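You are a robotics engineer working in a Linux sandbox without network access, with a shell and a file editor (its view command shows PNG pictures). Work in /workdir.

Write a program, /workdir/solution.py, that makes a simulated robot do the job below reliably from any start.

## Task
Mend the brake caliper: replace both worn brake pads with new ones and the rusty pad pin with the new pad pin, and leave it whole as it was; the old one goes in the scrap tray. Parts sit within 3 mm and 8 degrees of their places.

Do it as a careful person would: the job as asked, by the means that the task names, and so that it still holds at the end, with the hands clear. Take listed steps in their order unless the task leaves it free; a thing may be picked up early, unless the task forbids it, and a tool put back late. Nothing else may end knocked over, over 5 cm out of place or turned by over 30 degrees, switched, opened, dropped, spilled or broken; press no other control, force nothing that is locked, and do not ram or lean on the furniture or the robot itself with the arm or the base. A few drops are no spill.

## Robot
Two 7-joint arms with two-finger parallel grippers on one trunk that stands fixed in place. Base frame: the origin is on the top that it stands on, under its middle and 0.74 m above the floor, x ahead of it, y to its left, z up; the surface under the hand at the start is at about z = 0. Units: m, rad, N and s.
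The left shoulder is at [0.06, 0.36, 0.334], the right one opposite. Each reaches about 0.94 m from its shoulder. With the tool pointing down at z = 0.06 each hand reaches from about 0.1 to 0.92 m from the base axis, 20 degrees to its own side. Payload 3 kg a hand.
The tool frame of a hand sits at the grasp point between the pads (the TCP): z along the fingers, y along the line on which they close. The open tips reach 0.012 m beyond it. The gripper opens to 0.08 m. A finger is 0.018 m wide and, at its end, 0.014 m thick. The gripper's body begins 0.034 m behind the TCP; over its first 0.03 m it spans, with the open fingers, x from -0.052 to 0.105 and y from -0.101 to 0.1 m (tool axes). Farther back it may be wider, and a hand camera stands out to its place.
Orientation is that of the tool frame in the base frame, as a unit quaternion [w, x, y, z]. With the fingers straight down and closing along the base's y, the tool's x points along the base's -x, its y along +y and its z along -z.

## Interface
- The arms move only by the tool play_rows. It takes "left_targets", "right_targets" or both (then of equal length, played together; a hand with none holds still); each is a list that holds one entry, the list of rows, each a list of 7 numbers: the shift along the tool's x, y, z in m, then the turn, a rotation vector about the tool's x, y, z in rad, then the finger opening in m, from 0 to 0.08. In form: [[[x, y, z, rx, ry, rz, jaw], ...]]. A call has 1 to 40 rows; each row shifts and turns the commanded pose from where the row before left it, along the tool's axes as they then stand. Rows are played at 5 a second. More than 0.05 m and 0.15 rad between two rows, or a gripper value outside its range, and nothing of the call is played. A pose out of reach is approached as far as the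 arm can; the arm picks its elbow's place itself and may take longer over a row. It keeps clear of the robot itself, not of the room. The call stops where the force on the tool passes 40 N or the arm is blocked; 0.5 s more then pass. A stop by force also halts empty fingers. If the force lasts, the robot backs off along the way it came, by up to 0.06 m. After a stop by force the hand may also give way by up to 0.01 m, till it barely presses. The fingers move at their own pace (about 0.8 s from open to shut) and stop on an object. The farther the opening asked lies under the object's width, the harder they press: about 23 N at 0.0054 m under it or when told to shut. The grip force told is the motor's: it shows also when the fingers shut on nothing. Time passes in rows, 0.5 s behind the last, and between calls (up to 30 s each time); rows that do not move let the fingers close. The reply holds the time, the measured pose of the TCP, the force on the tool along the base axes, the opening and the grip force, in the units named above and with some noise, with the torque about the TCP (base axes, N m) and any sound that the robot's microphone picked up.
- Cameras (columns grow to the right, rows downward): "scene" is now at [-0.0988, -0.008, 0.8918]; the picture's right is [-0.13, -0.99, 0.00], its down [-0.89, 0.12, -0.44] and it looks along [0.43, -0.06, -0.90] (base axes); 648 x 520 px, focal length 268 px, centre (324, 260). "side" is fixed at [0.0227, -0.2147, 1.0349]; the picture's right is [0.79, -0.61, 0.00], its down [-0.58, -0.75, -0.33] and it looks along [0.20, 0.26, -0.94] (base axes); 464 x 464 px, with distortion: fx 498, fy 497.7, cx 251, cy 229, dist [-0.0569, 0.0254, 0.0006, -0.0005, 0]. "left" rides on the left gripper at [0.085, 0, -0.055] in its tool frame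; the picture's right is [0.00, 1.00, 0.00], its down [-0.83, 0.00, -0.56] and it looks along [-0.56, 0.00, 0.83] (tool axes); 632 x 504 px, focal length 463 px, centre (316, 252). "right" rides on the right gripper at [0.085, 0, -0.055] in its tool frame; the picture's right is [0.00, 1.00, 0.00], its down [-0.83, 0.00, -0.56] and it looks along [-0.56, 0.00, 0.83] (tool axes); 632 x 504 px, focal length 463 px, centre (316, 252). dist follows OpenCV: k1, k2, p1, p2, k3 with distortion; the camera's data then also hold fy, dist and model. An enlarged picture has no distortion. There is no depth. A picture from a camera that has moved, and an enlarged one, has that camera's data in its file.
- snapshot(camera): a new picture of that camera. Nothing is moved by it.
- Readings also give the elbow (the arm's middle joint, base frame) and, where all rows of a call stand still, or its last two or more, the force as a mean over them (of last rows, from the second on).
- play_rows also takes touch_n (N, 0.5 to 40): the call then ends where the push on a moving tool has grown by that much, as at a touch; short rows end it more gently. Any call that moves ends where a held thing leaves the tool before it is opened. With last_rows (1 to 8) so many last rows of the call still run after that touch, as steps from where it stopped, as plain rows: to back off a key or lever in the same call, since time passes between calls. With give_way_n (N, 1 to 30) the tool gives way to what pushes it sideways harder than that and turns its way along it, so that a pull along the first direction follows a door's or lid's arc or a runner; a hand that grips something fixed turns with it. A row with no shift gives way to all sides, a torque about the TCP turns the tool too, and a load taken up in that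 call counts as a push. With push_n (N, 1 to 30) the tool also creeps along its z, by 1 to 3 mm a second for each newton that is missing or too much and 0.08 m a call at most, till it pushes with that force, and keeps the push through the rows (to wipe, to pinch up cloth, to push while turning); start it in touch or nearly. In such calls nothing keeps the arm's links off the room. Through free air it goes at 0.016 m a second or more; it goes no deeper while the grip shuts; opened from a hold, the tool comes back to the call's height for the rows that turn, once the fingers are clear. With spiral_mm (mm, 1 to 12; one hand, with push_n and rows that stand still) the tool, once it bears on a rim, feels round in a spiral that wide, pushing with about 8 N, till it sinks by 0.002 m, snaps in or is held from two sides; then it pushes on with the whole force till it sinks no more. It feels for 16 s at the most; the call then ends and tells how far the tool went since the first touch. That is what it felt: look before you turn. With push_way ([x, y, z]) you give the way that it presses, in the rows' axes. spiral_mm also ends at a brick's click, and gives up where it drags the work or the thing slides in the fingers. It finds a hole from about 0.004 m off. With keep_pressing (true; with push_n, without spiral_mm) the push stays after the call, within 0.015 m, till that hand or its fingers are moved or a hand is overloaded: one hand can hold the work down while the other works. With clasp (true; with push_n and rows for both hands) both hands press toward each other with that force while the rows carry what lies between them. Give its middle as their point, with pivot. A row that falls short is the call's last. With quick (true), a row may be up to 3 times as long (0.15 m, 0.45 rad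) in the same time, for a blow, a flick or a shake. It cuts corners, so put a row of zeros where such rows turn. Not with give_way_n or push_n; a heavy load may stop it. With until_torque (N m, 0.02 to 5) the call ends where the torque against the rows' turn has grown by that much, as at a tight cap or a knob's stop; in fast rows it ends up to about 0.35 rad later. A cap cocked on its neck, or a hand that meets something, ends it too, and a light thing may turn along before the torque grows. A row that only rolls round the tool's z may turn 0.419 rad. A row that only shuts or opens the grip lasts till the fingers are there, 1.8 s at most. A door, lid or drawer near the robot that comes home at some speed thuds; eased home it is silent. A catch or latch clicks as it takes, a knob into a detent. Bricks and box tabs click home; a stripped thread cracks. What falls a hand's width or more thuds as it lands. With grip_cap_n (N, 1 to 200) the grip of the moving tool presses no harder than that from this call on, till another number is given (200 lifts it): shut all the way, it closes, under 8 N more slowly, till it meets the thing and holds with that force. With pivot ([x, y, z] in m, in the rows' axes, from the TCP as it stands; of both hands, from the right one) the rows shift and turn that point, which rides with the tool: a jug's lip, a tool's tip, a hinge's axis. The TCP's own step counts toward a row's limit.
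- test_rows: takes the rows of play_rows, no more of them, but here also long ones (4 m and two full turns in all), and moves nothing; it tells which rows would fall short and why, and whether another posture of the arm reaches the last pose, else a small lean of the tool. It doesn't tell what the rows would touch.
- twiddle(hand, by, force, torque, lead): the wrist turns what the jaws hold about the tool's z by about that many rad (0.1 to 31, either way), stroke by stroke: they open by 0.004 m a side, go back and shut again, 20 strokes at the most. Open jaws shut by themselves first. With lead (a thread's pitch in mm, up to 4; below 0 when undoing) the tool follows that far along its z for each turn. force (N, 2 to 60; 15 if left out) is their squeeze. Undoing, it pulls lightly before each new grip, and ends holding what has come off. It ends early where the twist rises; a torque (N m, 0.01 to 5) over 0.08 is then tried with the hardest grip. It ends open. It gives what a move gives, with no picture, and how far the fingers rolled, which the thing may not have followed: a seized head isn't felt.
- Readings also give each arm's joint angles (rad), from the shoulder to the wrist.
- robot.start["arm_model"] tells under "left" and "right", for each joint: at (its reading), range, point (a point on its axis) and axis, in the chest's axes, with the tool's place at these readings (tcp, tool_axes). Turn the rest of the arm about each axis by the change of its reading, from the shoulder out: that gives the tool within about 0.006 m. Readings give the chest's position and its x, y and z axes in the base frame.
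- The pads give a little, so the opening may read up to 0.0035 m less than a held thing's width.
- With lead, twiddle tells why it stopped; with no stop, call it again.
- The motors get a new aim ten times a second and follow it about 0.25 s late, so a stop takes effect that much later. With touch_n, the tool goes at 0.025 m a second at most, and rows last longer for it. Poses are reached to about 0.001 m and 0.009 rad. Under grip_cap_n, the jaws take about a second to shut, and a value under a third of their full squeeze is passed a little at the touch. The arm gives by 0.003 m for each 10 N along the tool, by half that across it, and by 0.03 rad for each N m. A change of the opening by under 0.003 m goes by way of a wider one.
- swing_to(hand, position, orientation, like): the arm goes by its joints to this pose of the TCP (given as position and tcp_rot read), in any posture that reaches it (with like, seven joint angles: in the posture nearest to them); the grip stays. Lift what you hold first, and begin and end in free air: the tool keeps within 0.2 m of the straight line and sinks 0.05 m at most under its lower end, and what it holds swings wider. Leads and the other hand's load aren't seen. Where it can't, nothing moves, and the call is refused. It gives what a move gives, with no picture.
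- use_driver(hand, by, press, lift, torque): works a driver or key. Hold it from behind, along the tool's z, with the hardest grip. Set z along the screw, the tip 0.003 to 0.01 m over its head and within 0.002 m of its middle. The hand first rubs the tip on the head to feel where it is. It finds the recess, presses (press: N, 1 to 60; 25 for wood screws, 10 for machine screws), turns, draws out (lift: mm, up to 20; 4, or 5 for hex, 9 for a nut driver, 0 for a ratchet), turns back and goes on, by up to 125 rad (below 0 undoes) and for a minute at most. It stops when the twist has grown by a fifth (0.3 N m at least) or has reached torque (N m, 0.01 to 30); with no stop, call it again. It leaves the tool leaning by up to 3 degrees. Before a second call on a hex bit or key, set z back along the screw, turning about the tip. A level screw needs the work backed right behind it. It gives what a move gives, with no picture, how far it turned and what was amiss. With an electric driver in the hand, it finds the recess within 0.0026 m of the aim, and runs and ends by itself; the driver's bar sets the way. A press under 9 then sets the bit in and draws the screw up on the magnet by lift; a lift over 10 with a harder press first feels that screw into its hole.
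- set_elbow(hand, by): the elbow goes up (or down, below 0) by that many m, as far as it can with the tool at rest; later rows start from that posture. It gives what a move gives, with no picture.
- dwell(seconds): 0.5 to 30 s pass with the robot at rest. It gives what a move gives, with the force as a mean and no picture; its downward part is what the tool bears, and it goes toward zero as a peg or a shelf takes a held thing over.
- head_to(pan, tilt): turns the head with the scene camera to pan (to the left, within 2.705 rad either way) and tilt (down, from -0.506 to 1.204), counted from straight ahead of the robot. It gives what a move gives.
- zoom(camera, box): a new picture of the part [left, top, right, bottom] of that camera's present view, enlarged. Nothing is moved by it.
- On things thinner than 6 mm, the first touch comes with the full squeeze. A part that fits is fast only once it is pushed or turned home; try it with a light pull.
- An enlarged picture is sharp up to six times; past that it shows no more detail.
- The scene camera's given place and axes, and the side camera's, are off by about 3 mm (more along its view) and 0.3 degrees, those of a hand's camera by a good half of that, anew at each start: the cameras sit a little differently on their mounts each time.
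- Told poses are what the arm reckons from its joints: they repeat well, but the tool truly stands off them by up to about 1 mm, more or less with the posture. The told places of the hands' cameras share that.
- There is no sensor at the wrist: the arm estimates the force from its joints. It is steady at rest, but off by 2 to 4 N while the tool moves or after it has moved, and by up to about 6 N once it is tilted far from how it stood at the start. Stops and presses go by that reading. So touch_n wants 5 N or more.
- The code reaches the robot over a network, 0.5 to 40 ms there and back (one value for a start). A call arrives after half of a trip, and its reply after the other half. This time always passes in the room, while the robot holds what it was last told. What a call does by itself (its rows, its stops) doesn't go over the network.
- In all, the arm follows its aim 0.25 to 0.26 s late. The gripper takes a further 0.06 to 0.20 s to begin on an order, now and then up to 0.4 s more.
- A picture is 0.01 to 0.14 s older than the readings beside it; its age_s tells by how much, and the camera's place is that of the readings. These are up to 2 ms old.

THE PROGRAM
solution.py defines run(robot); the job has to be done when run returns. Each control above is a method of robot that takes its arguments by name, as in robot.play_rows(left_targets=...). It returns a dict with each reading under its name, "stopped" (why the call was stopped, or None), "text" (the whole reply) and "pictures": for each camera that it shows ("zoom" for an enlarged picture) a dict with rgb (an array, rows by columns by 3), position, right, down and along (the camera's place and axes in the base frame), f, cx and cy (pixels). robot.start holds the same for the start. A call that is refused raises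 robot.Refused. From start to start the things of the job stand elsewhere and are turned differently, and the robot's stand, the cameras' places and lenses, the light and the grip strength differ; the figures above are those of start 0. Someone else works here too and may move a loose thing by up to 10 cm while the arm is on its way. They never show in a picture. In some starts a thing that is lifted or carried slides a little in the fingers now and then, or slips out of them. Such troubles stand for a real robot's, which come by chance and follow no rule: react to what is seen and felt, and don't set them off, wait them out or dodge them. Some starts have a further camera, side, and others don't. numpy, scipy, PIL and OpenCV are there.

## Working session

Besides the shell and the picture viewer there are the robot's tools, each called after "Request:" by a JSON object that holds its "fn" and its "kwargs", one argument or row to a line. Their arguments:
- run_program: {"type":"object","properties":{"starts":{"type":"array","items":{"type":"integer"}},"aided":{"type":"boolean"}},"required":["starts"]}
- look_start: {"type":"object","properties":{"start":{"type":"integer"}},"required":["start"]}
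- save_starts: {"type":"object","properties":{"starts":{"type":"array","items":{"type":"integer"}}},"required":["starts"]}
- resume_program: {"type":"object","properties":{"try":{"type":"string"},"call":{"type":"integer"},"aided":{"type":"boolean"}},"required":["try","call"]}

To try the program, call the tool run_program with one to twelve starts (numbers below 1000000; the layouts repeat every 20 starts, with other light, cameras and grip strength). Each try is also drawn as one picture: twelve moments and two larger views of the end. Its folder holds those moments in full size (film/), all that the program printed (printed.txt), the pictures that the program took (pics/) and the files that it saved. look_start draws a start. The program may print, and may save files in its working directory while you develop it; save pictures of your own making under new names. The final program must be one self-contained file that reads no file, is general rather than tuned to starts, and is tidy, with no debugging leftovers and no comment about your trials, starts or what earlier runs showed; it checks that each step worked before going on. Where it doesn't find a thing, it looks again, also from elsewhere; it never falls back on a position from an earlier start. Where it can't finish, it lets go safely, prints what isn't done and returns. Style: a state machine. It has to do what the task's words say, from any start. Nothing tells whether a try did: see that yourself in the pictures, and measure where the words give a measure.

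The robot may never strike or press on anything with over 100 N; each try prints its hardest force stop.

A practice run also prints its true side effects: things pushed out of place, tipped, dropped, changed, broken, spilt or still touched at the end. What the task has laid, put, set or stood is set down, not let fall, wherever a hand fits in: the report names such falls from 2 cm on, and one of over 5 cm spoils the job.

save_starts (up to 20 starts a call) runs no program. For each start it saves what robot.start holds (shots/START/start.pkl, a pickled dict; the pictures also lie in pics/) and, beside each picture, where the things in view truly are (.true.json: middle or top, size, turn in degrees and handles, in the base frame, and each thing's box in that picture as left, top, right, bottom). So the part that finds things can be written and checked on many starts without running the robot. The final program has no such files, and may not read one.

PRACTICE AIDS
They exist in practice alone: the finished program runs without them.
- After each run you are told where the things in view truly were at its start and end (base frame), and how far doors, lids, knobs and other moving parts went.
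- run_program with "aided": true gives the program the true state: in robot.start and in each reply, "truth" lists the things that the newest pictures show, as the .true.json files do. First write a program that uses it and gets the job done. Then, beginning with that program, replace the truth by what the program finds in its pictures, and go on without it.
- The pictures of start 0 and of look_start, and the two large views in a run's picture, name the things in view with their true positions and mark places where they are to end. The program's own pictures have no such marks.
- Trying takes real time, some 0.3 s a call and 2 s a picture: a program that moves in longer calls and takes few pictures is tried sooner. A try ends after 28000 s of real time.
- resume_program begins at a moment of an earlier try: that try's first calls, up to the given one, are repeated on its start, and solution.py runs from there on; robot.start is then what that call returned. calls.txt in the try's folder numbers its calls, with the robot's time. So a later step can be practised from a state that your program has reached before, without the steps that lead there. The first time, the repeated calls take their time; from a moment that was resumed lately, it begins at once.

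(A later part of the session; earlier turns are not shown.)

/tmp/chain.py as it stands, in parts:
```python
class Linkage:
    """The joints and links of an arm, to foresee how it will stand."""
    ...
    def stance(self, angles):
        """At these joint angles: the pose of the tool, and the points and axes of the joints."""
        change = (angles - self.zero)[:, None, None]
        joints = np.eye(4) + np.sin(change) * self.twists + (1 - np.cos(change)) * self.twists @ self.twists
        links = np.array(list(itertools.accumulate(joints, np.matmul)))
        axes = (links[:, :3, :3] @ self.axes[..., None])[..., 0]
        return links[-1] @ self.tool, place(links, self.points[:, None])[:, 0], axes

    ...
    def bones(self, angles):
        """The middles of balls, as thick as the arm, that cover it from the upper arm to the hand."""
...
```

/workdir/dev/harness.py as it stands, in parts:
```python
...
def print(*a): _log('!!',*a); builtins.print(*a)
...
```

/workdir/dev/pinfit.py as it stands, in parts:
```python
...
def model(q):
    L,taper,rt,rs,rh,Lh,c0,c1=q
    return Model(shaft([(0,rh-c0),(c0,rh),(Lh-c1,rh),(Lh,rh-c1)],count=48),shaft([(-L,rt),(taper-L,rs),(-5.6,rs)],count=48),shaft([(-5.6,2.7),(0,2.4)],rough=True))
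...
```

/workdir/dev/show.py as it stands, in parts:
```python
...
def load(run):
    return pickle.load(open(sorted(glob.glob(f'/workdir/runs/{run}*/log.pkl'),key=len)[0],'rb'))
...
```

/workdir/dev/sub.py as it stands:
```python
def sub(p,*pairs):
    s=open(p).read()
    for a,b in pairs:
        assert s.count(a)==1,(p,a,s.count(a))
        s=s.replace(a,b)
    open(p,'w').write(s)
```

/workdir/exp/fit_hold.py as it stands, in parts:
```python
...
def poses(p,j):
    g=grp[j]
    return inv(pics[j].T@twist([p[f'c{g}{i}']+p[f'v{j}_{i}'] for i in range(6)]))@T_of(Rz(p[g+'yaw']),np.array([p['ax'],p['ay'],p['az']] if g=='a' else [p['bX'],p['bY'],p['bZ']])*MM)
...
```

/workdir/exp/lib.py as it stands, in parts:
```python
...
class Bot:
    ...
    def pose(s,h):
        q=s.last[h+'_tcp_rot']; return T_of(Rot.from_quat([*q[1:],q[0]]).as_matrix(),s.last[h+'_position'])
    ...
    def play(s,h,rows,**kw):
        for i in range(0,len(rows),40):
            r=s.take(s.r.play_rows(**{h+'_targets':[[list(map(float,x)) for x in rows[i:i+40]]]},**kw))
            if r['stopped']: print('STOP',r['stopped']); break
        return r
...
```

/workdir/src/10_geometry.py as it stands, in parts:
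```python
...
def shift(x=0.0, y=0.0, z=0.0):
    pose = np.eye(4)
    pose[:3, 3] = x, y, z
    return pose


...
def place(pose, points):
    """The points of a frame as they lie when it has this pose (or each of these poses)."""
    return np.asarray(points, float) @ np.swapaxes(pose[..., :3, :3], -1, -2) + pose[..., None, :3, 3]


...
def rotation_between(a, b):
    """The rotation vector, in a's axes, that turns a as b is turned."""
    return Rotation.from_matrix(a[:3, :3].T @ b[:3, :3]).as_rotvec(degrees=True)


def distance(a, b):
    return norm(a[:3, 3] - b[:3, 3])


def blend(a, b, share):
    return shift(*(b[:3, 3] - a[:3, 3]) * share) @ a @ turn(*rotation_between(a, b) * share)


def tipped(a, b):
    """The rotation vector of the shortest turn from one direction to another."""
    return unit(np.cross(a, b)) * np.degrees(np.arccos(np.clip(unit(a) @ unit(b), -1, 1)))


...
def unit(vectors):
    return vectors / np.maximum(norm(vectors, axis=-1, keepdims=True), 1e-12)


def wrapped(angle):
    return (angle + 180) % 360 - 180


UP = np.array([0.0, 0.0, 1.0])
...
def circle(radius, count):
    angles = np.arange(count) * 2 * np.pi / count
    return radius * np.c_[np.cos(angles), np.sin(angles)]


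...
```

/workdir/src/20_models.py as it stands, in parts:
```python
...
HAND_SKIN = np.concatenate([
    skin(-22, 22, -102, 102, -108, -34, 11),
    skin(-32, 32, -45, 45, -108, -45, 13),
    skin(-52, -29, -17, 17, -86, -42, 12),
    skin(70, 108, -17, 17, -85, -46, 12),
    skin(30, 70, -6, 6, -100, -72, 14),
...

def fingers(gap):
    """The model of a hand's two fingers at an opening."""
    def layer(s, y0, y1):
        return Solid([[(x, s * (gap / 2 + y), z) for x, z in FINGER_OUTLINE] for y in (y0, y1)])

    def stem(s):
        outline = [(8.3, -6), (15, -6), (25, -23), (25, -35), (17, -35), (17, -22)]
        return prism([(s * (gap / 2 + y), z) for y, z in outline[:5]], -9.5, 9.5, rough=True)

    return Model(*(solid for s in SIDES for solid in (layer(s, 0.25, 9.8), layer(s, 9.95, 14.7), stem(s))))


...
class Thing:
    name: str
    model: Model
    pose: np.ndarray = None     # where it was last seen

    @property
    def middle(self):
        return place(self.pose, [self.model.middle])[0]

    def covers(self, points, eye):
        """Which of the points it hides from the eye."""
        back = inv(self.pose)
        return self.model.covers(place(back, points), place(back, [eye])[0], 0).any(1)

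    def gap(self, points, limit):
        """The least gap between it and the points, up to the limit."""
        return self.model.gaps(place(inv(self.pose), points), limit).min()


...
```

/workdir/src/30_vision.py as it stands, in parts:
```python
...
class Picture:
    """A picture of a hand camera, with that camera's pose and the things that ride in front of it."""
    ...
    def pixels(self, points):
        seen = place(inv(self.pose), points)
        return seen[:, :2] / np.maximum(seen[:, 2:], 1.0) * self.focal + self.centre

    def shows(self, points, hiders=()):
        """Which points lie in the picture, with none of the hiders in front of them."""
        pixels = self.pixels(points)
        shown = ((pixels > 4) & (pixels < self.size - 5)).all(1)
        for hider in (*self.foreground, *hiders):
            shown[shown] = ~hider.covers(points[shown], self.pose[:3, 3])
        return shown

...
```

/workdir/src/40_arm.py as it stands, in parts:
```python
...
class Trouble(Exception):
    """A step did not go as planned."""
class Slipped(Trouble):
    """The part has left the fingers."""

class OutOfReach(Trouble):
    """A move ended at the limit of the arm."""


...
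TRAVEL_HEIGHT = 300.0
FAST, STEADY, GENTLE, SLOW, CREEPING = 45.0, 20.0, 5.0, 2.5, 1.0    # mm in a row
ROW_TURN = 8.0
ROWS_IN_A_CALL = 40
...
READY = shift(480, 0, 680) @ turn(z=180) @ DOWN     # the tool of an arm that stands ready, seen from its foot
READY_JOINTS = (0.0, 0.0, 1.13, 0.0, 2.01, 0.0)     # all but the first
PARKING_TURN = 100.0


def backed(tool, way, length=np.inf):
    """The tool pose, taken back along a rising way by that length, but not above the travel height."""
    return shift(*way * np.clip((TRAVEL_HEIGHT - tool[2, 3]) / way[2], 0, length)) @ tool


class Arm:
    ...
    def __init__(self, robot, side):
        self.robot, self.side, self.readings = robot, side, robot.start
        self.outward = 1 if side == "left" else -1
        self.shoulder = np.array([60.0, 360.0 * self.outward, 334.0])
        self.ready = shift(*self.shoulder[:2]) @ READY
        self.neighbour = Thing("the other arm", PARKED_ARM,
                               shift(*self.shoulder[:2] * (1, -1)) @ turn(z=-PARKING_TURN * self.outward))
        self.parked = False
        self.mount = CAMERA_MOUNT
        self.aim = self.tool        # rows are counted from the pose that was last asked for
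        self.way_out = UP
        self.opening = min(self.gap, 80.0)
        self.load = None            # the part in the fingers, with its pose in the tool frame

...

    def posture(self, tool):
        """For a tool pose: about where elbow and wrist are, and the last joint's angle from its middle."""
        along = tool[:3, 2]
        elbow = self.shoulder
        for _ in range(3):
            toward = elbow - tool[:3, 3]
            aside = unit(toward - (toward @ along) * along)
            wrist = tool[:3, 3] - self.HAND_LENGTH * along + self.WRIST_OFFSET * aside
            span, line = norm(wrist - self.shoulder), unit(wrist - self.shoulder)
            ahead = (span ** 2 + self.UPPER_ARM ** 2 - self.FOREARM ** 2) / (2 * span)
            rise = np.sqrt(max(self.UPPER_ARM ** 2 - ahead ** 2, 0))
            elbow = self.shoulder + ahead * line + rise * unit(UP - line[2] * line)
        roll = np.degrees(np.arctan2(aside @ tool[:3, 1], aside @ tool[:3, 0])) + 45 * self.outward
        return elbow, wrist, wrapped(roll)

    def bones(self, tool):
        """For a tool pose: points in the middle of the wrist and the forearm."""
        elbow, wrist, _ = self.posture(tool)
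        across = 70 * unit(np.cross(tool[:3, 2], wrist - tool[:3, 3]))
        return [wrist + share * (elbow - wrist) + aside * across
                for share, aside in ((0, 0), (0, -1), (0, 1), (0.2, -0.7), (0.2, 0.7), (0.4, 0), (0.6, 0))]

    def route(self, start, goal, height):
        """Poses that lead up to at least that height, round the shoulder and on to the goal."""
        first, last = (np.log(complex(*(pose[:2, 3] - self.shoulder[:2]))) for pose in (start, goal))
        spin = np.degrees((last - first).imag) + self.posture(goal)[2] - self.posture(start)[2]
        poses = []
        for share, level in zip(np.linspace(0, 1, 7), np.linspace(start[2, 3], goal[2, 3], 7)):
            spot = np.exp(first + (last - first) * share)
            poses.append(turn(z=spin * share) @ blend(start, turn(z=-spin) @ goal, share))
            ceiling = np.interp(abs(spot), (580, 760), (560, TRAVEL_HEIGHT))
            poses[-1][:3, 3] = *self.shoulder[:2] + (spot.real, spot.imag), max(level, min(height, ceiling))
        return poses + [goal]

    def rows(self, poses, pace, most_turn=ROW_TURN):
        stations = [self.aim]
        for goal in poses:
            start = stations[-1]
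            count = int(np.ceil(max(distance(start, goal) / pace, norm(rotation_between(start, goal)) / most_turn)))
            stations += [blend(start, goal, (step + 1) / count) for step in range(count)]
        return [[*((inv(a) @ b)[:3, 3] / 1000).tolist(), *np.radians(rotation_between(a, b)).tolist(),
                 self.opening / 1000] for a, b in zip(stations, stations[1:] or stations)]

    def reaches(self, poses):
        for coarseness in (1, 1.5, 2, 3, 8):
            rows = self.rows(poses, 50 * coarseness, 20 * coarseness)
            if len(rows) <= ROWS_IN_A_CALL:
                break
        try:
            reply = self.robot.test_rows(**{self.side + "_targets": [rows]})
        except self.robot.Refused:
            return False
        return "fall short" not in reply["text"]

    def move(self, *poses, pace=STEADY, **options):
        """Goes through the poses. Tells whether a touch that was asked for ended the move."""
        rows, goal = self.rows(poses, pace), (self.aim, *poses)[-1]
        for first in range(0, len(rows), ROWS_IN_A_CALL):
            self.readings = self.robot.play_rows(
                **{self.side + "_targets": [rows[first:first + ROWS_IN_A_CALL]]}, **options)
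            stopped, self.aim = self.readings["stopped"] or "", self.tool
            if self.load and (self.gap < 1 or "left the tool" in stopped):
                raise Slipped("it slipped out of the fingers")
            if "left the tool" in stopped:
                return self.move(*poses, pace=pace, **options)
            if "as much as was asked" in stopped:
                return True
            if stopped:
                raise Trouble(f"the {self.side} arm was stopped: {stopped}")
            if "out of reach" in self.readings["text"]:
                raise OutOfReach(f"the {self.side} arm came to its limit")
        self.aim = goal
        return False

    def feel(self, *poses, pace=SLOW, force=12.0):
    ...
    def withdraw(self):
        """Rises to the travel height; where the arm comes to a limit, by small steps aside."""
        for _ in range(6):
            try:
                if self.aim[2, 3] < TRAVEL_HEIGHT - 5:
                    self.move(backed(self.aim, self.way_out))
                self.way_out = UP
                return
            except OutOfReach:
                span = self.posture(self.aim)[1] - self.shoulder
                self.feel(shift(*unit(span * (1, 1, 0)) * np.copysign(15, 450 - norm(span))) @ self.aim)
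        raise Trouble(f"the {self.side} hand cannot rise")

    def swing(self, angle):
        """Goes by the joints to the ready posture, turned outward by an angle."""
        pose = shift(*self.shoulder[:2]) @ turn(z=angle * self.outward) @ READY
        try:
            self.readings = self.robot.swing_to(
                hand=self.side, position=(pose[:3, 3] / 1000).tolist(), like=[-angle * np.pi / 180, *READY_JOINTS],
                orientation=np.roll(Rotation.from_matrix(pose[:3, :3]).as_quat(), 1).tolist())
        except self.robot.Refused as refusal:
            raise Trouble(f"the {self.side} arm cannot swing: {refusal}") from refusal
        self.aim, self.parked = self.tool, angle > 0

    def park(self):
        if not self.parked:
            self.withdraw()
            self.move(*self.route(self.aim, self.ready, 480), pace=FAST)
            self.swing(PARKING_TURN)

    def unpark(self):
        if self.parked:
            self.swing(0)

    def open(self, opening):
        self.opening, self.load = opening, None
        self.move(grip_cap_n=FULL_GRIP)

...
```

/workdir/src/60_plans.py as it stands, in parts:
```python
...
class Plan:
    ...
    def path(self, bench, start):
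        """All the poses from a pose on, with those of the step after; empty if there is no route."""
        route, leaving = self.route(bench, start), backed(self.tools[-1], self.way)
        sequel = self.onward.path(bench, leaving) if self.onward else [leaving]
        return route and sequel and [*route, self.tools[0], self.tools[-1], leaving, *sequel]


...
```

```bash
cd /workdir && cat dev/mk.sh dev/harness.py dev/x_drop.py dev/mc.py dev/show.py dev/common.py dev/t6.py dev/lg.sh; ls dev runs
```

```text
#!/bin/sh
cd /workdir && cat src/*.py dev/harness.py "$@" > solution.py && python3 -c "import solution"


# ======================= development harness =======================
import pickle, time, traceback, builtins
np.set_printoptions(precision=1, suppress=True, linewidth=220)
_LOG=[]; _PICS=[]; _FITS=[]; _ST={'t':0,'truth':None,'calls':0}
_NAMES={id(v):k for k,v in dict(PAD=PAD,PIN=PIN,CALIPER=CALIPER,HOLDER=HOLDER,TRAY=TRAY,LEAFLET=LEAFLET,RACK=RACK).items()}
def _log(*a): _LOG.append(' '.join(str(x) for x in a))
def print(*a): _log('!!',*a); builtins.print(*a)
def _six(a,b): return np.r_[(inv(a)@b)[:3,3],rotation_between(a,b)]
_picture=Arm.picture
def _pic(self,*a,**k):
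    p=_picture(self,*a,**k); p.index=len(_PICS)
    job=_ST['job']
    _PICS.append(dict(jpg=cv2.imencode('.png',p.rgb,[cv2.IMWRITE_PNG_COMPRESSION,1])[1],f=p.focal,cx=p.centre[0]+.5,cy=p.centre[1]+.5,pose=p.pose,tool=self.tool,gap=self.gap,side=self.side,tag=_ST.get('state'),truth=_ST['truth'],
        load=self.load and (_NAMES[id(self.load.model)],self.load.pose),bench=[None if t.pose is None else t.pose.copy() for t in job.bench.things]))
    return p
Arm.picture=_pic
_fit=fit
def fit(model,pose,pictures,doubt,hiders=()):
    s=_fit(model,pose,pictures,doubt,hiders)
    _FITS.append((_NAMES.get(id(model),'fingers'),[p.index for p in pictures],pose,s.pose,s.match,s.in_view,s.weight,doubt))
    return s
def _true(part):
    t=_ST['truth'] or []; t=t if isinstance(t,list) else t.get('things',[])
    k=[w for w in ('rusty','worn','new pad','new pin') if w in part.name][0]; k={'new pad':'new brake','new pin':'new pad pin'}.get(k,k)
    return ' true '+str([[round(1000*c) for c in x['centre']] for x in t if k in x['name']])
def _wrap(cls,name,label):
    f=getattr(cls,name)
    def g(self,*a,**k):
        n=len(_FITS); t=time.process_time(); r=f(self,*a,**k)
        fs=[x for x in _FITS[n:] if (x[3] is r[0].pose if name=='hunt_part' else x[1]==_FITS[-1][1])]
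        if fs:
            b=max(fs,key=lambda x:x[6]); _log('   ',name,label(self,a),b[0],'->',bool(r),f'w {b[6]:.2f} m {b[4]:.2f} v {b[5]:.2f} pic',b[1],'d',_six(b[2],b[3]),'at',b[3][:3,3],f'cpu {time.process_time()-t:.1f}')
        else: _log('   ',name,label(self,a),'->',bool(r))
        return r
    setattr(cls,name,g)
for _n in ('confirm','hunt_fixture','hunt_part'):
    if hasattr(Bench,_n): _wrap(Bench,_n,lambda s,a:a[0].name)
_wrap(Job,'find_part',lambda s,a:a[0].name+_true(a[0])); _wrap(Job,'see_load',lambda s,a:str(_six(DOWN,s.arm.load.pose))); _wrap(Arm,'calibrate',lambda s,a:s.side)
_best=Job.best_plan
def _bp(self,plans,*sur):
    t=time.process_time(); n=_ST.get('tests',0)
    try: p=_best(self,plans,*sur)
    except NoRoom: _log('    no plan; tests',_ST.get('tests',0)-n,f'cpu {time.process_time()-t:.1f}'); raise
    T=p.tools[-1]; _log('    plan',p.arm.side,f'cost {p.cost:.1f}+{p.hindrance(self.bench):.1f} at',T[:3,3],f'head {heading(T):.0f} slant {slant(T):.0f} roll {p.arm.posture(T)[2]:.0f} way',p.way,'grip',p.grip and (p.grip.width,p.grip.cost,p.grip.proper),'onward',bool(p.onward),'tests',_ST.get('tests',0)-n,f'cpu {time.process_time()-t:.1f}')
    return p
Job.best_plan=_bp
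def _state(name):
    f=getattr(Job,name)
    def g(self):
        _ST['state']=name
        if name!='choose': _log(f"[{_ST['t']:.0f}s call {_ST['calls']}]",name.upper(),self.part.name)
        return f(self)
    setattr(Job,name,g)
for _s in State:
    if _s is not State.END: _state(_s.name.lower())
class _Robot:
    def __init__(s,r):
        s.r=r; s.start=dict(r.start); s.Refused=r.Refused; s.start['pictures']=dict(s.start.get('pictures') or {})
        for h in ('left','right'):
            if h not in s.start['pictures']: s.start['pictures'][h]=r.snapshot(camera=h)['pictures'][h]
    def __getattr__(s,n):
        f=getattr(s.r,n)
        def g(**k):
            _ST['calls']+=1
            if n=='play_rows' and _INJECT:
                r=_inject(s,k)
                if r is not None: return r
            r=f(**k)
            if r.get('truth'): _ST['truth']=r['truth']
            if n=='test_rows':
                _ST['tests']=_ST.get('tests',0)+1
                if 'fall short' in r['text']: _log('       x',r['text'][:170].replace('\n',' '))
            if n=='play_rows':
                _ST['t']=r['t']; h='left' if 'left_targets' in k else 'right'
                x=[l for l in r['text'].split('\n') if not l.startswith(('t:','left_','right_','chest','head','right joints','left joints','stops so far'))]
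                F=np.array(r[h+'_contact_force'])
                if x or norm(F)>6.5 or 'touch_n' in k or 'grip_cap_n' in k:
                    _log('      ',h[0],r['t'],{a:b for a,b in k.items() if 'targets' not in a},'p',np.array(r[h+'_position'])*1000,'F',F,'gap',round(r[h+'_finger_gap']*1000,1),r[h+'_grasp_force'],[y[:150] if 'as much as' not in y else 'TOUCH' for y in x])
            return r
        return g
_INJECT=None
def run(robot):
    job=_ST['job']=Job(_Robot(robot))
    if '_prepare' in globals(): _prepare(job,robot)
    try: job.run()
    except Exception: print(traceback.format_exc())
    open('log.txt','w').write('\n'.join(_LOG)+'\n'); pickle.dump((_PICS,_FITS),open('log.pkl','wb'))
# drops injected for stress tests
_INJECT=True
_DR={}
def _prepare(job,robot):
    seed=int(robot.start['pictures']['left']['rgb'].astype(np.int64).sum())//20000+int(1e4*robot.start['left_position'][0])
    rng=np.random.default_rng(seed)
    for k in rng.choice(6,_NDROPS,replace=False,p=_PROB):
        _DR[job.bench.parts[k]]=dict(at=rng.uniform(25,130) if rng.random()<.5 else rng.uniform(130,600),done=0.0)
def _inject(s,k):
    job=_ST['job']; d=_DR.get(job.part)
    if not d or not job.arm.load or 'touch_n' in k or 'grip_cap_n' in k: return None
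    key=[a for a in k if 'targets' in a][0]; rows=k[key][0]
    for i,row in enumerate(rows):
        d['done']+=1000*norm(row[:3])
        if d['done']>d['at']:
            del _DR[job.part]
            s.r.play_rows(**{key:[rows[:i+1]]})
            s.r.play_rows(**{key:[[[0]*6+[min(job.arm.gap/1000+.005,.08)]]]})
            r=s.r.play_rows(**{key:[[[0]*7]]})
            _log('   DROP at',np.array(r[key[:-8]+'_position'])*1000,r[key[:-8]+'_finger_gap'])
            return r
_NDROPS=3; _PROB=np.array([2,1,1,2,2,2])/10
exec(open('/workdir/dev/show.py').read().split("if __name__")[0])
class R: start=pickle.load(open('/workdir/shots/0/start.pkl','rb'))
arms=[Arm(R,'right'),Arm(R,'left')]
for a in arms: a.aim=a.ready
def bench_of(s,done=0):
    b=Bench(); t=truth_of(s)
    b.caliper.pose,b.holder.pose,b.tray.pose,b.obstacles[0].pose=t['caliper'],t['holder'],t['tray'],t['leaflet']
    b.obstacles[1].pose=shift(t['caliper'][0,3]+258,t['caliper'][1,3]+274)
    for k,p in enumerate(b.parts):
        p.pose=p.source.pose@p.berth if k>=done else (b.caliper.pose@p.seats[min(k-3,len(p.seats)-1)] if p.seats else None)
    return b
def best(b,plans):
    q=[(p.cost,n,False,p) for n,p in enumerate(plans) if p.cost<np.inf]; heapq.heapify(q)
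    while q:
        c,n,ok,p=heapq.heappop(q)
        if ok:
            if p.path(b,p.arm.aim): return c,p
            continue
        c+=p.hindrance(b)
        if c<np.inf: heapq.heappush(q,(c,n,True,p))
    return np.inf,None
def desc(c,p): return 'NONE' if p is None else f'{p.arm.side[0]}{c:.1f}/s{slant(p.tools[0]):.0f}'+('+' if p.onward else '')
def why(b,p,label=''):
    tools=np.array([p.tools[-1], *(backed(p.tools[0], p.way, back) for back in (0, 12, 30, 60, 100, 150, 210, 290))])
    def worst(pts,lim):
        pts=np.array(pts); n=pts.shape[1]; pts=pts.reshape(-1,3)
        r=[(t.model.gaps(place(inv(t.pose),pts),lim),t.name) for t in b.others()]+[(pts[:,2],'table'),(PARKED_ARM.gaps(place(inv(p.arm.neighbour.pose),pts),lim),'    neigh')]
        g,nm=min(r,key=lambda x:x[0].min()); i=g.argmin()
        return f'{g.min():.0f} {nm[4:12]}@{i//n}.{i%n} {pts[i].round()}'
    bones=np.array([p.arm.bones(t) for t in tools]); sp=norm(bones[:,0]-p.arm.shoulder,axis=1)
    print(label,p.arm.side[0],f'c{p.cost:.1f} h{p.hindrance(b):.1f} slant {slant(p.tools[0]):.0f} z',p.tools[0][:3,2],f'roll {p.arm.posture(p.tools[0])[2]:.0f}','F',worst(place(tools,finger_skin(p.width+6)),5),'H',worst(place(tools,HAND_SKIN),20),'B',worst(bones,80),f'span {sp.min():.0f}-{sp.max():.0f}','route',bool(p.path(b,p.arm.aim)))
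def bench_at(d):
    b=Bench()
    for t,p in zip(b.things,d['bench']): t.pose=p
    return b
# usage: show.py run pic pic ...   draws the last fits of those pictures
exec(open('/workdir/dev/common.py').read())
M=dict(PAD=PAD,PIN=PIN,CALIPER=CALIPER,HOLDER=HOLDER,TRAY=TRAY,LEAFLET=LEAFLET,RACK=RACK)
def load(run):
    return pickle.load(open(sorted(glob.glob(f'/workdir/runs/{run}*/log.pkl'),key=len)[0],'rb'))
def pic_of(d,fg=True,ld=False):
    p=Picture(dict(rgb=cv2.imdecode(d['jpg'],1),f=d['f'],cx=d['cx'],cy=d['cy']),d['pose'])
    p.foreground=[Thing('f',fingers(d['gap']),d['tool'])] if fg else []
    if ld and d['load']: p.foreground.append(Thing('l',M[d['load'][0]],d['tool']@d['load'][1]))
    return p
if __name__=='__main__':
    P,F=load(sys.argv[1]); ims=[]
    for a in sys.argv[2:]:
        raw=a.endswith('r'); i=int(a.rstrip('r'))
        d=P[i]; p=pic_of(d); fs=[f for f in F if i in f[1] and f[0] in M]
        best={}
        for f in fs:
            if f[0] not in best or f[6]>best[f[0]][6]: best[f[0]]=f
        ims.append(draw(p,[] if raw else [(M[n],f[3]) for n,f in best.items()],f"{i} {d['tag']} "+' '.join(f'{n} {f[6]:.2f}' for n,f in best.items())))
    cols=2 if len(ims)<=4 else 3
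    while len(ims)%cols: ims.append(np.zeros_like(ims[0]))
    ims=[cv2.resize(i,ims[0].shape[1::-1]) for i in ims]
    out=np.vstack([np.hstack(ims[k:k+cols]) for k in range(0,len(ims),cols)])
    if out.shape[1]>1500: out=cv2.resize(out,None,fx=1500/out.shape[1],fy=1500/out.shape[1],interpolation=cv2.INTER_AREA)
    cv2.imwrite('/workdir/dev/out.png',out)
import glob,pickle,sys,time,json,os
for f in sorted(glob.glob('/workdir/src/*.py')): exec(compile(open(f).read(),f,'exec'))
sys.path.insert(0,'/workdir/tools'); from mont import mont
np.set_printoptions(precision=2,suppress=True,linewidth=200)
def mm(T):
    T=np.array(T,float).copy(); T[:3,3]*=1000; return T
def six(a,b):
    return np.r_[(inv(a)@b)[:3,3],rotation_between(a,b)]
def draw(pic,items,text='',scale=1,hiders=()):
    im=cv2.cvtColor(pic.rgb,cv2.COLOR_RGB2BGR)
    if scale!=1: im=cv2.resize(im,None,fx=scale,fy=scale,interpolation=cv2.INTER_CUBIC)
    cols=[(0,255,255),(255,0,255),(255,255,0),(0,255,0),(0,0,255),(255,255,255),(255,0,0)]
    for k,(model,pose) in enumerate(items):
        pts,_=model.outline((inv(pose)@pic.pose)[:3,3],model.radius/30)
        if not len(pts): continue
        P=place(pose,pts); P=P[pic.shows(P,hiders)]
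        for u,v in (pic.pixels(P)+.5)*scale-.5: cv2.circle(im,(int(round(u*16)),int(round(v*16))),12,cols[k%7],-1,cv2.LINE_AA,4)
    cv2.putText(im,text,(5,18),0,0.55,(0,0,0),3); cv2.putText(im,text,(5,18),0,0.55,(0,255,255),1)
    return im
def mount_of(start,h='right'):
    d=pickle.load(open(f'/workdir/shots/{start}/start.pkl','rb'))
    pose=fit(fingers(80),np.eye(4),[Picture(d['pictures'][h],CAMERA_MOUNT)],(6,4,6,.1,.1,.1)).pose
    return inv(pose)@CAMERA_MOUNT
def truth_of(start):
    T={}
    for f in glob.glob(f'/workdir/shots/{start%20}/pics/*.true.json'):
        t=json.load(open(f))['things']
        if len(t)>len(T): T=t
    g=lambda n:[t for t in T if t['name']==n]
    c=np.mean([t['centre'] for t in g('worn brake pad')],0)*1000
    h=np.mean([t['centre'] for t in g('new brake pad')],0)*1000
    tr=g('scrap tray')[0]; l=g('brake leaflet')[0]
    return dict(caliper=shift(c[0],c[1],BORE_HEIGHT)@turn(z=-105),holder=shift(h[0],h[1])@turn(z=g('new brake pad')[0]['yaw'])@shift(y=-25),
        tray=shift(*np.array(tr['top'][:2])*1000)@turn(z=tr['yaw']),leaflet=shift(*np.array(l['centre'][:2])*1000)@turn(z=l['yaw'])@shift(y=-96.5))
exec(open('/workdir/dev/mc.py').read()); exec(open('/tmp/chain.py').read())
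ims=[]
for s in range(20):
    d=pickle.load(open(f'/workdir/shots/{s}/start.pkl','rb'))
    for cam in ('scene','side'):
        c=d['pictures'].get(cam)
        if c is None: continue
        T=np.eye(4); T[:3,:3]=np.array([c['right'],c['down'],c['along']]).T; T[:3,3]=np.array(c['position'])*1000
        p=Picture(c,T); im=cv2.cvtColor(p.rgb,cv2.COLOR_RGB2BGR).copy(); n=0
        for h in ('left','right'):
            k=Linkage(d['arm_model'][h],d['chest position']); q=np.array(d[h+'_joint angles']); B=np.array(k.bones(q)); n+=p.shows(B[3:]).sum()
            for (u,v),z in zip(p.pixels(B),place(inv(T),B)[:,2]):
                if z>60: cv2.circle(im,(int(u),int(v)),int(55*p.focal/z),(0,0,255) if h=='left' else (255,0,0),1)
            for u,v in p.pixels(place(k.stance(q)[0],HAND_SKIN)): cv2.circle(im,(int(u),int(v)),0,(0,200,0),-1)
        if n>=17: ims.append((norm(T[:3,3]-(400,0,500))/p.focal*im.shape[1],cv2.resize(im,(740,580))))
print(len(ims)); ims=[i for _,i in sorted(ims,key=lambda x:x[0])]
cv2.imwrite('dev/out.png',np.hstack(ims[:2]))
#!/bin/sh
# lg.sh run 'from-pattern' nlines
sed -n "/$2/,\$p" /workdir/runs/$1/log.txt | head -${3:-40} | sed -e 's/np.float64//g; s/the holder of the new parts //; s/the caliper //; s/the scrap tray //; s/way \[0. 0. 1.\] //; s/grip None onward False //; s/  */ /g; s/\[ /[/g; s/{.grip_cap_n.: 200.0}/G/; s/-> //; s/ cpu 0\.[01]$//' | cut -c1-${4:-200}
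dev:
common.py
harness.py
lg.sh
mc.py
mk.sh
o1.png
out.png
ov.pkl
pinfit.py
pinfit2.py
show.py
sub.py
t1.py
t2.py
t3.py
t4.py
t5.py
t6.py
t7.py
x_drop.py
x_kin.py
x_park.py
x_pinshots.py

runs:
002_start0
003_start18
004_start12
005_start15
006_start10
006_start13
006_start16
006_start19
006_start2
006_start3
006_start5
006_start8
007_start19
008_start0
008_start1
008_start2
008_start3
008_start4
008_start5
008_start6
008_start7
008_start8
008_start9
009_start10
009_start11
009_start12
009_start13
009_start14
009_start15
009_start16
009_start17
009_start18
009_start19
010_start2
011_start2
012_start2
013_start2
014_start2
015_start2
016_start0
016_start1
016_start10
016_start11
016_start2
016_start3
016_start7
016_start8
017_start0
017_start1
017_start11
017_start6
018_start11
019_start0
019_start1
019_start11
019_start6
020_start1
020_start12
020_start14
020_start4
020_start5
020_start9
021_start11
```

```bash
cd /workdir && cat > dev/t6.py <<'EOF'
exec(open('/workdir/dev/mc.py').read()); exec(open('/tmp/chain.py').read())
ims={'left':[],'right':[]}
for s in range(20):
    d=pickle.load(open(f'/workdir/shots/{s}/start.pkl','rb'))
    for cam in ('scene','side'):
        c=d['pictures'].get(cam)
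        if c is None: continue
        T=np.eye(4); T[:3,:3]=np.array([c['right'],c['down'],c['along']]).T; T[:3,3]=np.array(c['position'])*1000
        p=Picture(c,T)
        for h in ('left','right'):
            im=cv2.cvtColor(p.rgb,cv2.COLOR_RGB2BGR).copy()
            k=Linkage(d['arm_model'][h],d['chest position']); q=np.array(d[h+'_joint angles']); B=np.array(k.bones(q)); n=p.shows(B[3:]).sum()
            for (u,v),z in zip(p.pixels(B),place(inv(T),B)[:,2]):
                if z>60: cv2.circle(im,(int(u),int(v)),int(55*p.focal/z),(0,0,255) if h=='left' else (255,0,0),1)
            for u,v in p.pixels(place(k.stance(q)[0],HAND_SKIN)): cv2.circle(im,(int(u),int(v)),0,(0,200,0),-1)
            ims[h].append((-n,s,cam,cv2.resize(im,(640,500))))
o=[]
for h in ims:
    l=sorted(ims[h],key=lambda x:x[0]); print(h,[x[:3] for x in l[:4]]); o.append(np.hstack([x[3] for x in l[:2]]))
cv2.imwrite('dev/out.png',np.vstack(o))
EOF
python3 dev/t6.py
```

```text
left [(np.int64(-8), 0, 'scene'), (np.int64(-8), 9, 'side'), (np.int64(-8), 18, 'scene'), (np.int64(-5), 3, 'scene')]
right [(np.int64(-8), 0, 'scene'), (np.int64(-8), 18, 'scene'), (np.int64(-6), 11, 'scene'), (np.int64(-4), 9, 'side')]
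```

View /workdir/dev/out.png

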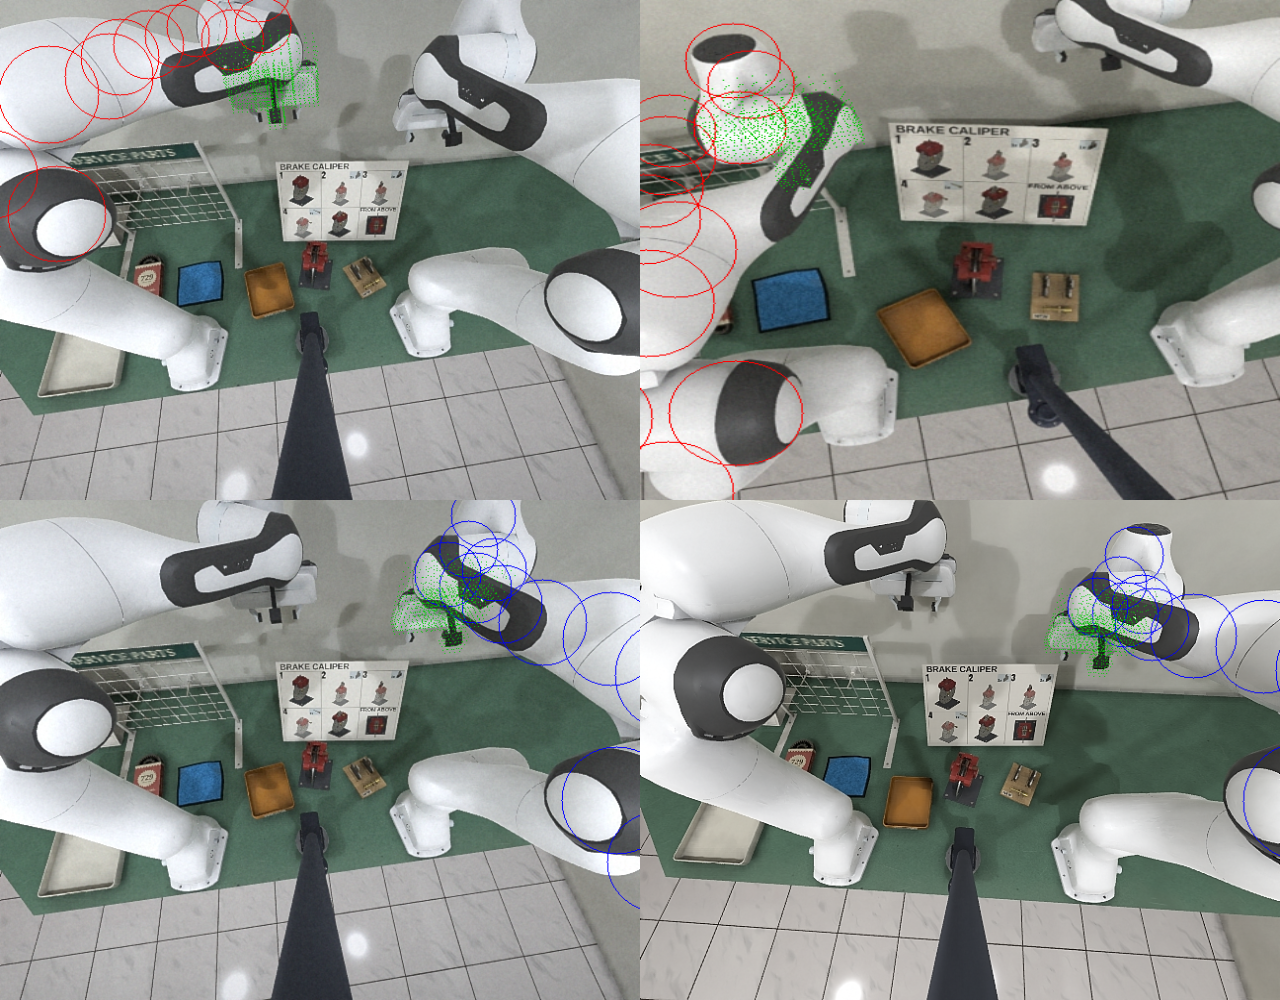

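```bash
cd /workdir && cp -r src /tmp/src_v20 && cat dev/sub.py && cat > /tmp/e1.py <<'EOF'
import sys; sys.path.insert(0,'/workdir/dev'); from sub import sub
sub('/workdir/src/10_geometry.py',
('''def tipped(a, b):''','''def waypoints(start, poses, pace, most_turn):
    """Poses in small steps from a start on through the given ones."""
    stations = [start]
    for goal in poses:
        start = stations[-1]
        count = int(np.ceil(max(distance(start, goal) / pace, norm(rotation_between(start, goal)) / most_turn) - 0.001))
        stations += [blend(start, goal, (step + 1) / count) for step in range(count)]
    return stations


def tipped(a, b):'''))
sub('/workdir/src/40_arm.py',
('''class OutOfReach(Trouble):''','''class Blocked(Trouble):
    """The arm or the part has run into something."""


class OutOfReach(Trouble):'''),
('''READY_JOINTS = (0.0, 0.0, 1.13, 0.0, 2.01, 0.0)     # all but the first
''','''READY_ANGLES = np.array([0.0, 0.0, 0.0, 1.13, 0.0, 2.01, 0.0])
'''),
('''def backed(tool, way, length=np.inf):
    """The tool pose, taken back along a rising way by that length, but not above the travel height."""
    return shift(*way * np.clip((TRAVEL_HEIGHT - tool[2, 3]) / way[2], 0, length)) @ tool

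''','''def backed(tool, length=np.inf, sidestep=NO_STEP):
    """The tool pose, taken back by a length: first along the sidestep, then up to the travel height."""
    aside = min(length, norm(sidestep))
    tool = shift(*unit(sidestep) * aside) @ tool
    return shift(z=np.clip(TRAVEL_HEIGHT - tool[2, 3], 0, length - aside)) @ tool


class Linkage:
    """The joints and links of an arm, to foresee how it will stand."""

    def __init__(self, model, chest, outward):
        self.zero, self.limits, self.outward = np.array(model["at"]), np.transpose(model["range"]), outward
        self.points, self.axes = 1000 * np.add(model["point"], chest), unit(np.array(model["axis"]))
        self.tool = shift(*1000 * np.add(model["tcp"], chest))
        self.tool[:3, :3] = np.transpose(model["tool_axes"])
        self.twists = np.zeros((7, 4, 4))
        self.twists[:, :3, :3] = np.cross(np.eye(3), self.axes[:, None])
        self.twists[:, :3, 3] = np.cross(self.points, self.axes)

    def stance(self, angles):
        """At these joint angles: the pose of the tool, and the points and axes of the joints."""
        change = (angles - self.zero)[:, None, None]
        joints = np.eye(4) + np.sin(change) * self.twists + (1 - np.cos(change)) * self.twists @ self.twists
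        links = np.array(list(itertools.accumulate(joints, np.matmul)))
        axes = (links[:, :3, :3] @ self.axes[..., None])[..., 0]
        return links[-1] @ self.tool, place(links, self.points[:, None])[:, 0], axes

    def step(self, angles, goal):
        """The nearest joint angles that bring the tool to a goal close by; None if there are none."""
        free = np.ones(7)
        for _ in range(6):
            tool, points, axes = self.stance(angles)
            miss = np.append(goal[:3, 3] - tool[:3, 3], 300 * cv2.Rodrigues(goal[:3, :3] @ tool[:3, :3].T)[0])
            if norm(miss) < 2:
                return angles
            slopes = np.hstack([np.cross(axes, tool[:3, 3] - points), 300 * axes]).T * free
            wanted = angles + slopes.T @ np.linalg.solve(slopes @ slopes.T + 100 * np.eye(6), miss)
            angles = np.clip(wanted, *self.limits)
            free *= angles == wanted
        return None

    def follow(self, angles, poses):
        """The joint angles, step by step, on the way through the poses; None if one is out of reach."""
        history = []
        for station in waypoints(poses[0], poses[1:], 60, 20):
            angles = self.step(angles, station)
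            if angles is None:
                return None
            history.append(angles)
        return np.array(history)

    def bones(self, angles):
        """The middles of balls, as thick as the arm, that cover it from the upper arm to the hand."""
        tool, points, axes = self.stance(angles)
        elbow, wrist = points[3], points[4]
        back = unit(axes[4] * (axes[4] @ (elbow - wrist)))
        inward = unit(np.cross(tool[:3, 2], tool[:3, 3] - wrist)) * self.outward
        forearm = ((0, 0), (0, 80), (60, 65), (120, 60), (180, 45), (230, 0), (300, 0))
        return [points[2], elbow + 60 * axes[3], elbow - 60 * axes[3],
                *(wrist + a * back + b * inward for a, b in forearm), *place(tool, HAND_BONES)]

'''),
('''PARKING_TURN = 100.0
''','''PARKING_TURN = 100.0
NO_STEP = np.zeros(3)
'''),
('''        self.ready = shift(*self.shoulder[:2]) @ READY
''','''        self.linkage = Linkage(robot.start["arm_model"][side], robot.start["chest position"], self.outward)
        self.ready = shift(*self.shoulder[:2]) @ READY
'''),
('''        self.way_out = UP
        self.opening''','''        self.exit = None            # where it has to pass before it may rise
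        self.opening'''),
('''    def posture(self, tool):
        """For a tool pose: about where elbow and wrist are, and the last joint's angle from its middle."""''',
'''    @property
    def angles(self):
        return np.array(self.readings[self.side + "_joint angles"])

    def posture(self, tool):
        """For a tool pose, with the elbow up: the way from shoulder to wrist, and the last joint's angle."""'''),
('''        return elbow, wrist, wrapped(roll)

    def bones(self, tool):
        """For a tool pose: points in the middle of the wrist and the forearm."""
        elbow, wrist, _ = self.posture(tool)
        across = 70 * unit(np.cross(tool[:3, 2], wrist - tool[:3, 3]))
        return [wrist + share * (elbow - wrist) + aside * across
                for share, aside in ((0, 0), (0, -1), (0, 1), (0.2, -0.7), (0.2, 0.7), (0.4, 0), (0.6, 0))]
''','''        return wrist - self.shoulder, wrapped(roll)
'''),
('''self.posture(goal)[2] - self.posture(start)[2]''','''self.posture(goal)[1] - self.posture(start)[1]'''),
('''    def rows(self, poses, pace, most_turn=ROW_TURN):
        stations = [self.aim]
        for goal in poses:
            start = stations[-1]
            count = int(np.ceil(max(distance(start, goal) / pace, norm(rotation_between(start, goal)) / most_turn)))
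            stations += [blend(start, goal, (step + 1) / count) for step in range(count)]
        return''','''    def rows(self, stations):
        return'''),
('''self.rows(poses, 50 * coarseness, 20 * coarseness)''','''self.rows(waypoints(self.aim, poses, 50 * coarseness, 20 * coarseness))'''),
('''        rows, goal = self.rows(poses, pace), (self.aim, *poses)[-1]
        for first in range(0, len(rows), ROWS_IN_A_CALL):
            self.readings = self.robot.play_rows(
                **{self.side + "_targets": [rows[first:first + ROWS_IN_A_CALL]]}, **options)
            stopped, self.aim = self.readings["stopped"] or "", self.tool
            if self.load and (self.gap < 1 or "left the tool" in stopped):
                raise Slipped("it slipped out of the fingers")
            if "left the tool" in stopped:
                return self.move(*poses, pace=pace, **options)
            if "as much as was asked" in stopped:
                return True
            if stopped:
                raise Trouble(f"the {self.side} arm was stopped: {stopped}")
            if "out of reach" in self.readings["text"]:
                raise OutOfReach(f"the {self.side} arm came to its limit")
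        self.aim = goal
        return False
''','''        stations = waypoints(self.aim, poses, pace, ROW_TURN)
        stopped = self.play(stations, **options)
        reached = np.argmin([distance(station, self.aim) + norm(rotation_between(station, self.aim))
                             for station in stations])
        if "left the tool" in stopped:
            return self.move(*stations[reached:], pace=pace, **options)
        if stopped and "as much as was asked" not in stopped:
            self.play(waypoints(self.aim, stations[:reached][::-1], pace, ROW_TURN))
            raise Blocked(f"the {self.side} arm was stopped: {stopped}")
        return bool(stopped)
'''),
('''    def move(self, *poses, pace=STEADY, **options):
        """Goes through the poses. Tells whether a touch that was asked for ended the move."""
''','''    def play(self, stations, **options):
        """Plays the rows from station to station. Tells why they were stopped, if they were."""
        rows = self.rows(stations)
        for first in range(0, len(rows), ROWS_IN_A_CALL):
            self.readings = self.robot.play_rows(
                **{self.side + "_targets": [rows[first:first + ROWS_IN_A_CALL]]}, **options)
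            stopped, self.aim = self.readings["stopped"] or "", self.tool
            if self.load and (self.gap < 1 or "left the tool" in stopped):
                self.load = None
                raise Slipped("it slipped out of the fingers")
            if stopped:
                return stopped
            if "out of reach" in self.readings["text"]:
                raise OutOfReach(f"the {self.side} arm came to its limit")
        self.aim = stations[-1]
        return ""

    def move(self, *poses, pace=STEADY, **options):
        """Goes through the poses, and back if it is blocked. Tells whether a touch that was asked for ended the move."""
'''),
('''        for _ in range(6):
            try:
                if self.aim[2, 3] < TRAVEL_HEIGHT - 5:
                    self.move(backed(self.aim, self.way_out))
                self.way_out = UP
                return
            except OutOfReach:
                span = self.posture(self.aim)[1] - self.shoulder
''','''        if self.exit is not None and self.exit[2, 3] > self.aim[2, 3] + 1:
            self.move(self.exit, pace=GENTLE)
        self.exit = None
        for _ in range(6):
            try:
                if self.aim[2, 3] < TRAVEL_HEIGHT - 5:
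                    self.move(backed(self.aim))
                return
            except OutOfReach:
                span, _ = self.posture(self.aim)
'''),
('''                hand=self.side, position=(pose[:3, 3] / 1000).tolist(), like=[-angle * np.pi / 180, *READY_JOINTS],
''','''                hand=self.side, like=[-angle * np.pi / 180, *READY_ANGLES[1:].tolist()],
                position=(pose[:3, 3] / 1000).tolist(),
'''),
('''    def park(self):
        if not self.parked:
            self.withdraw()
            self.move(*self.route(self.aim, self.ready, 480), pace=FAST)
            self.swing(PARKING_TURN)

    def unpark(self):
        if self.parked:
            self.swing(0)
''','''    def park(self):
        if not self.parked:
            self.swing(PARKING_TURN)
'''),
('''        """Goes by the joints to the ready posture, turned outward by an angle."""
''','''        """Goes to the ready posture, turned outward by an angle."""
        if not self.parked:
            self.withdraw()
            with contextlib.suppress(OutOfReach):
                self.move(*self.route(self.aim, self.ready, 480), pace=FAST)
'''),
)
sub('/workdir/src/20_models.py',
('''

def fingers(gap):''','''ARM_RADIUS = 55.0
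HAND_BONES = [(0, 0, -195), (0, 0, -245)]


def fingers(gap):'''))
EOF
python3 /tmp/e1.py; sed -n '/^HAND_SKIN/,/^def fingers/p' src/20_models.py
```

```text
def sub(p,*pairs):
    s=open(p).read()
    for a,b in pairs:
        assert s.count(a)==1,(p,a,s.count(a))
        s=s.replace(a,b)
    open(p,'w').write(s)
HAND_SKIN = np.concatenate([
    skin(-22, 22, -102, 102, -108, -34, 11),
    skin(-32, 32, -45, 45, -108, -45, 13),
    skin(-52, -29, -17, 17, -86, -42, 12),
    skin(70, 108, -17, 17, -85, -46, 12),
    skin(30, 70, -6, 6, -100, -72, 14),
    skin(-45, 45, -45, 45, -165, -108, 18),
    skin(-35, 35, -98, 98, -160, -112, 18)])
ARM_RADIUS = 55.0
HAND_BONES = [(0, 0, -195), (0, 0, -245)]


def fingers(gap):
```

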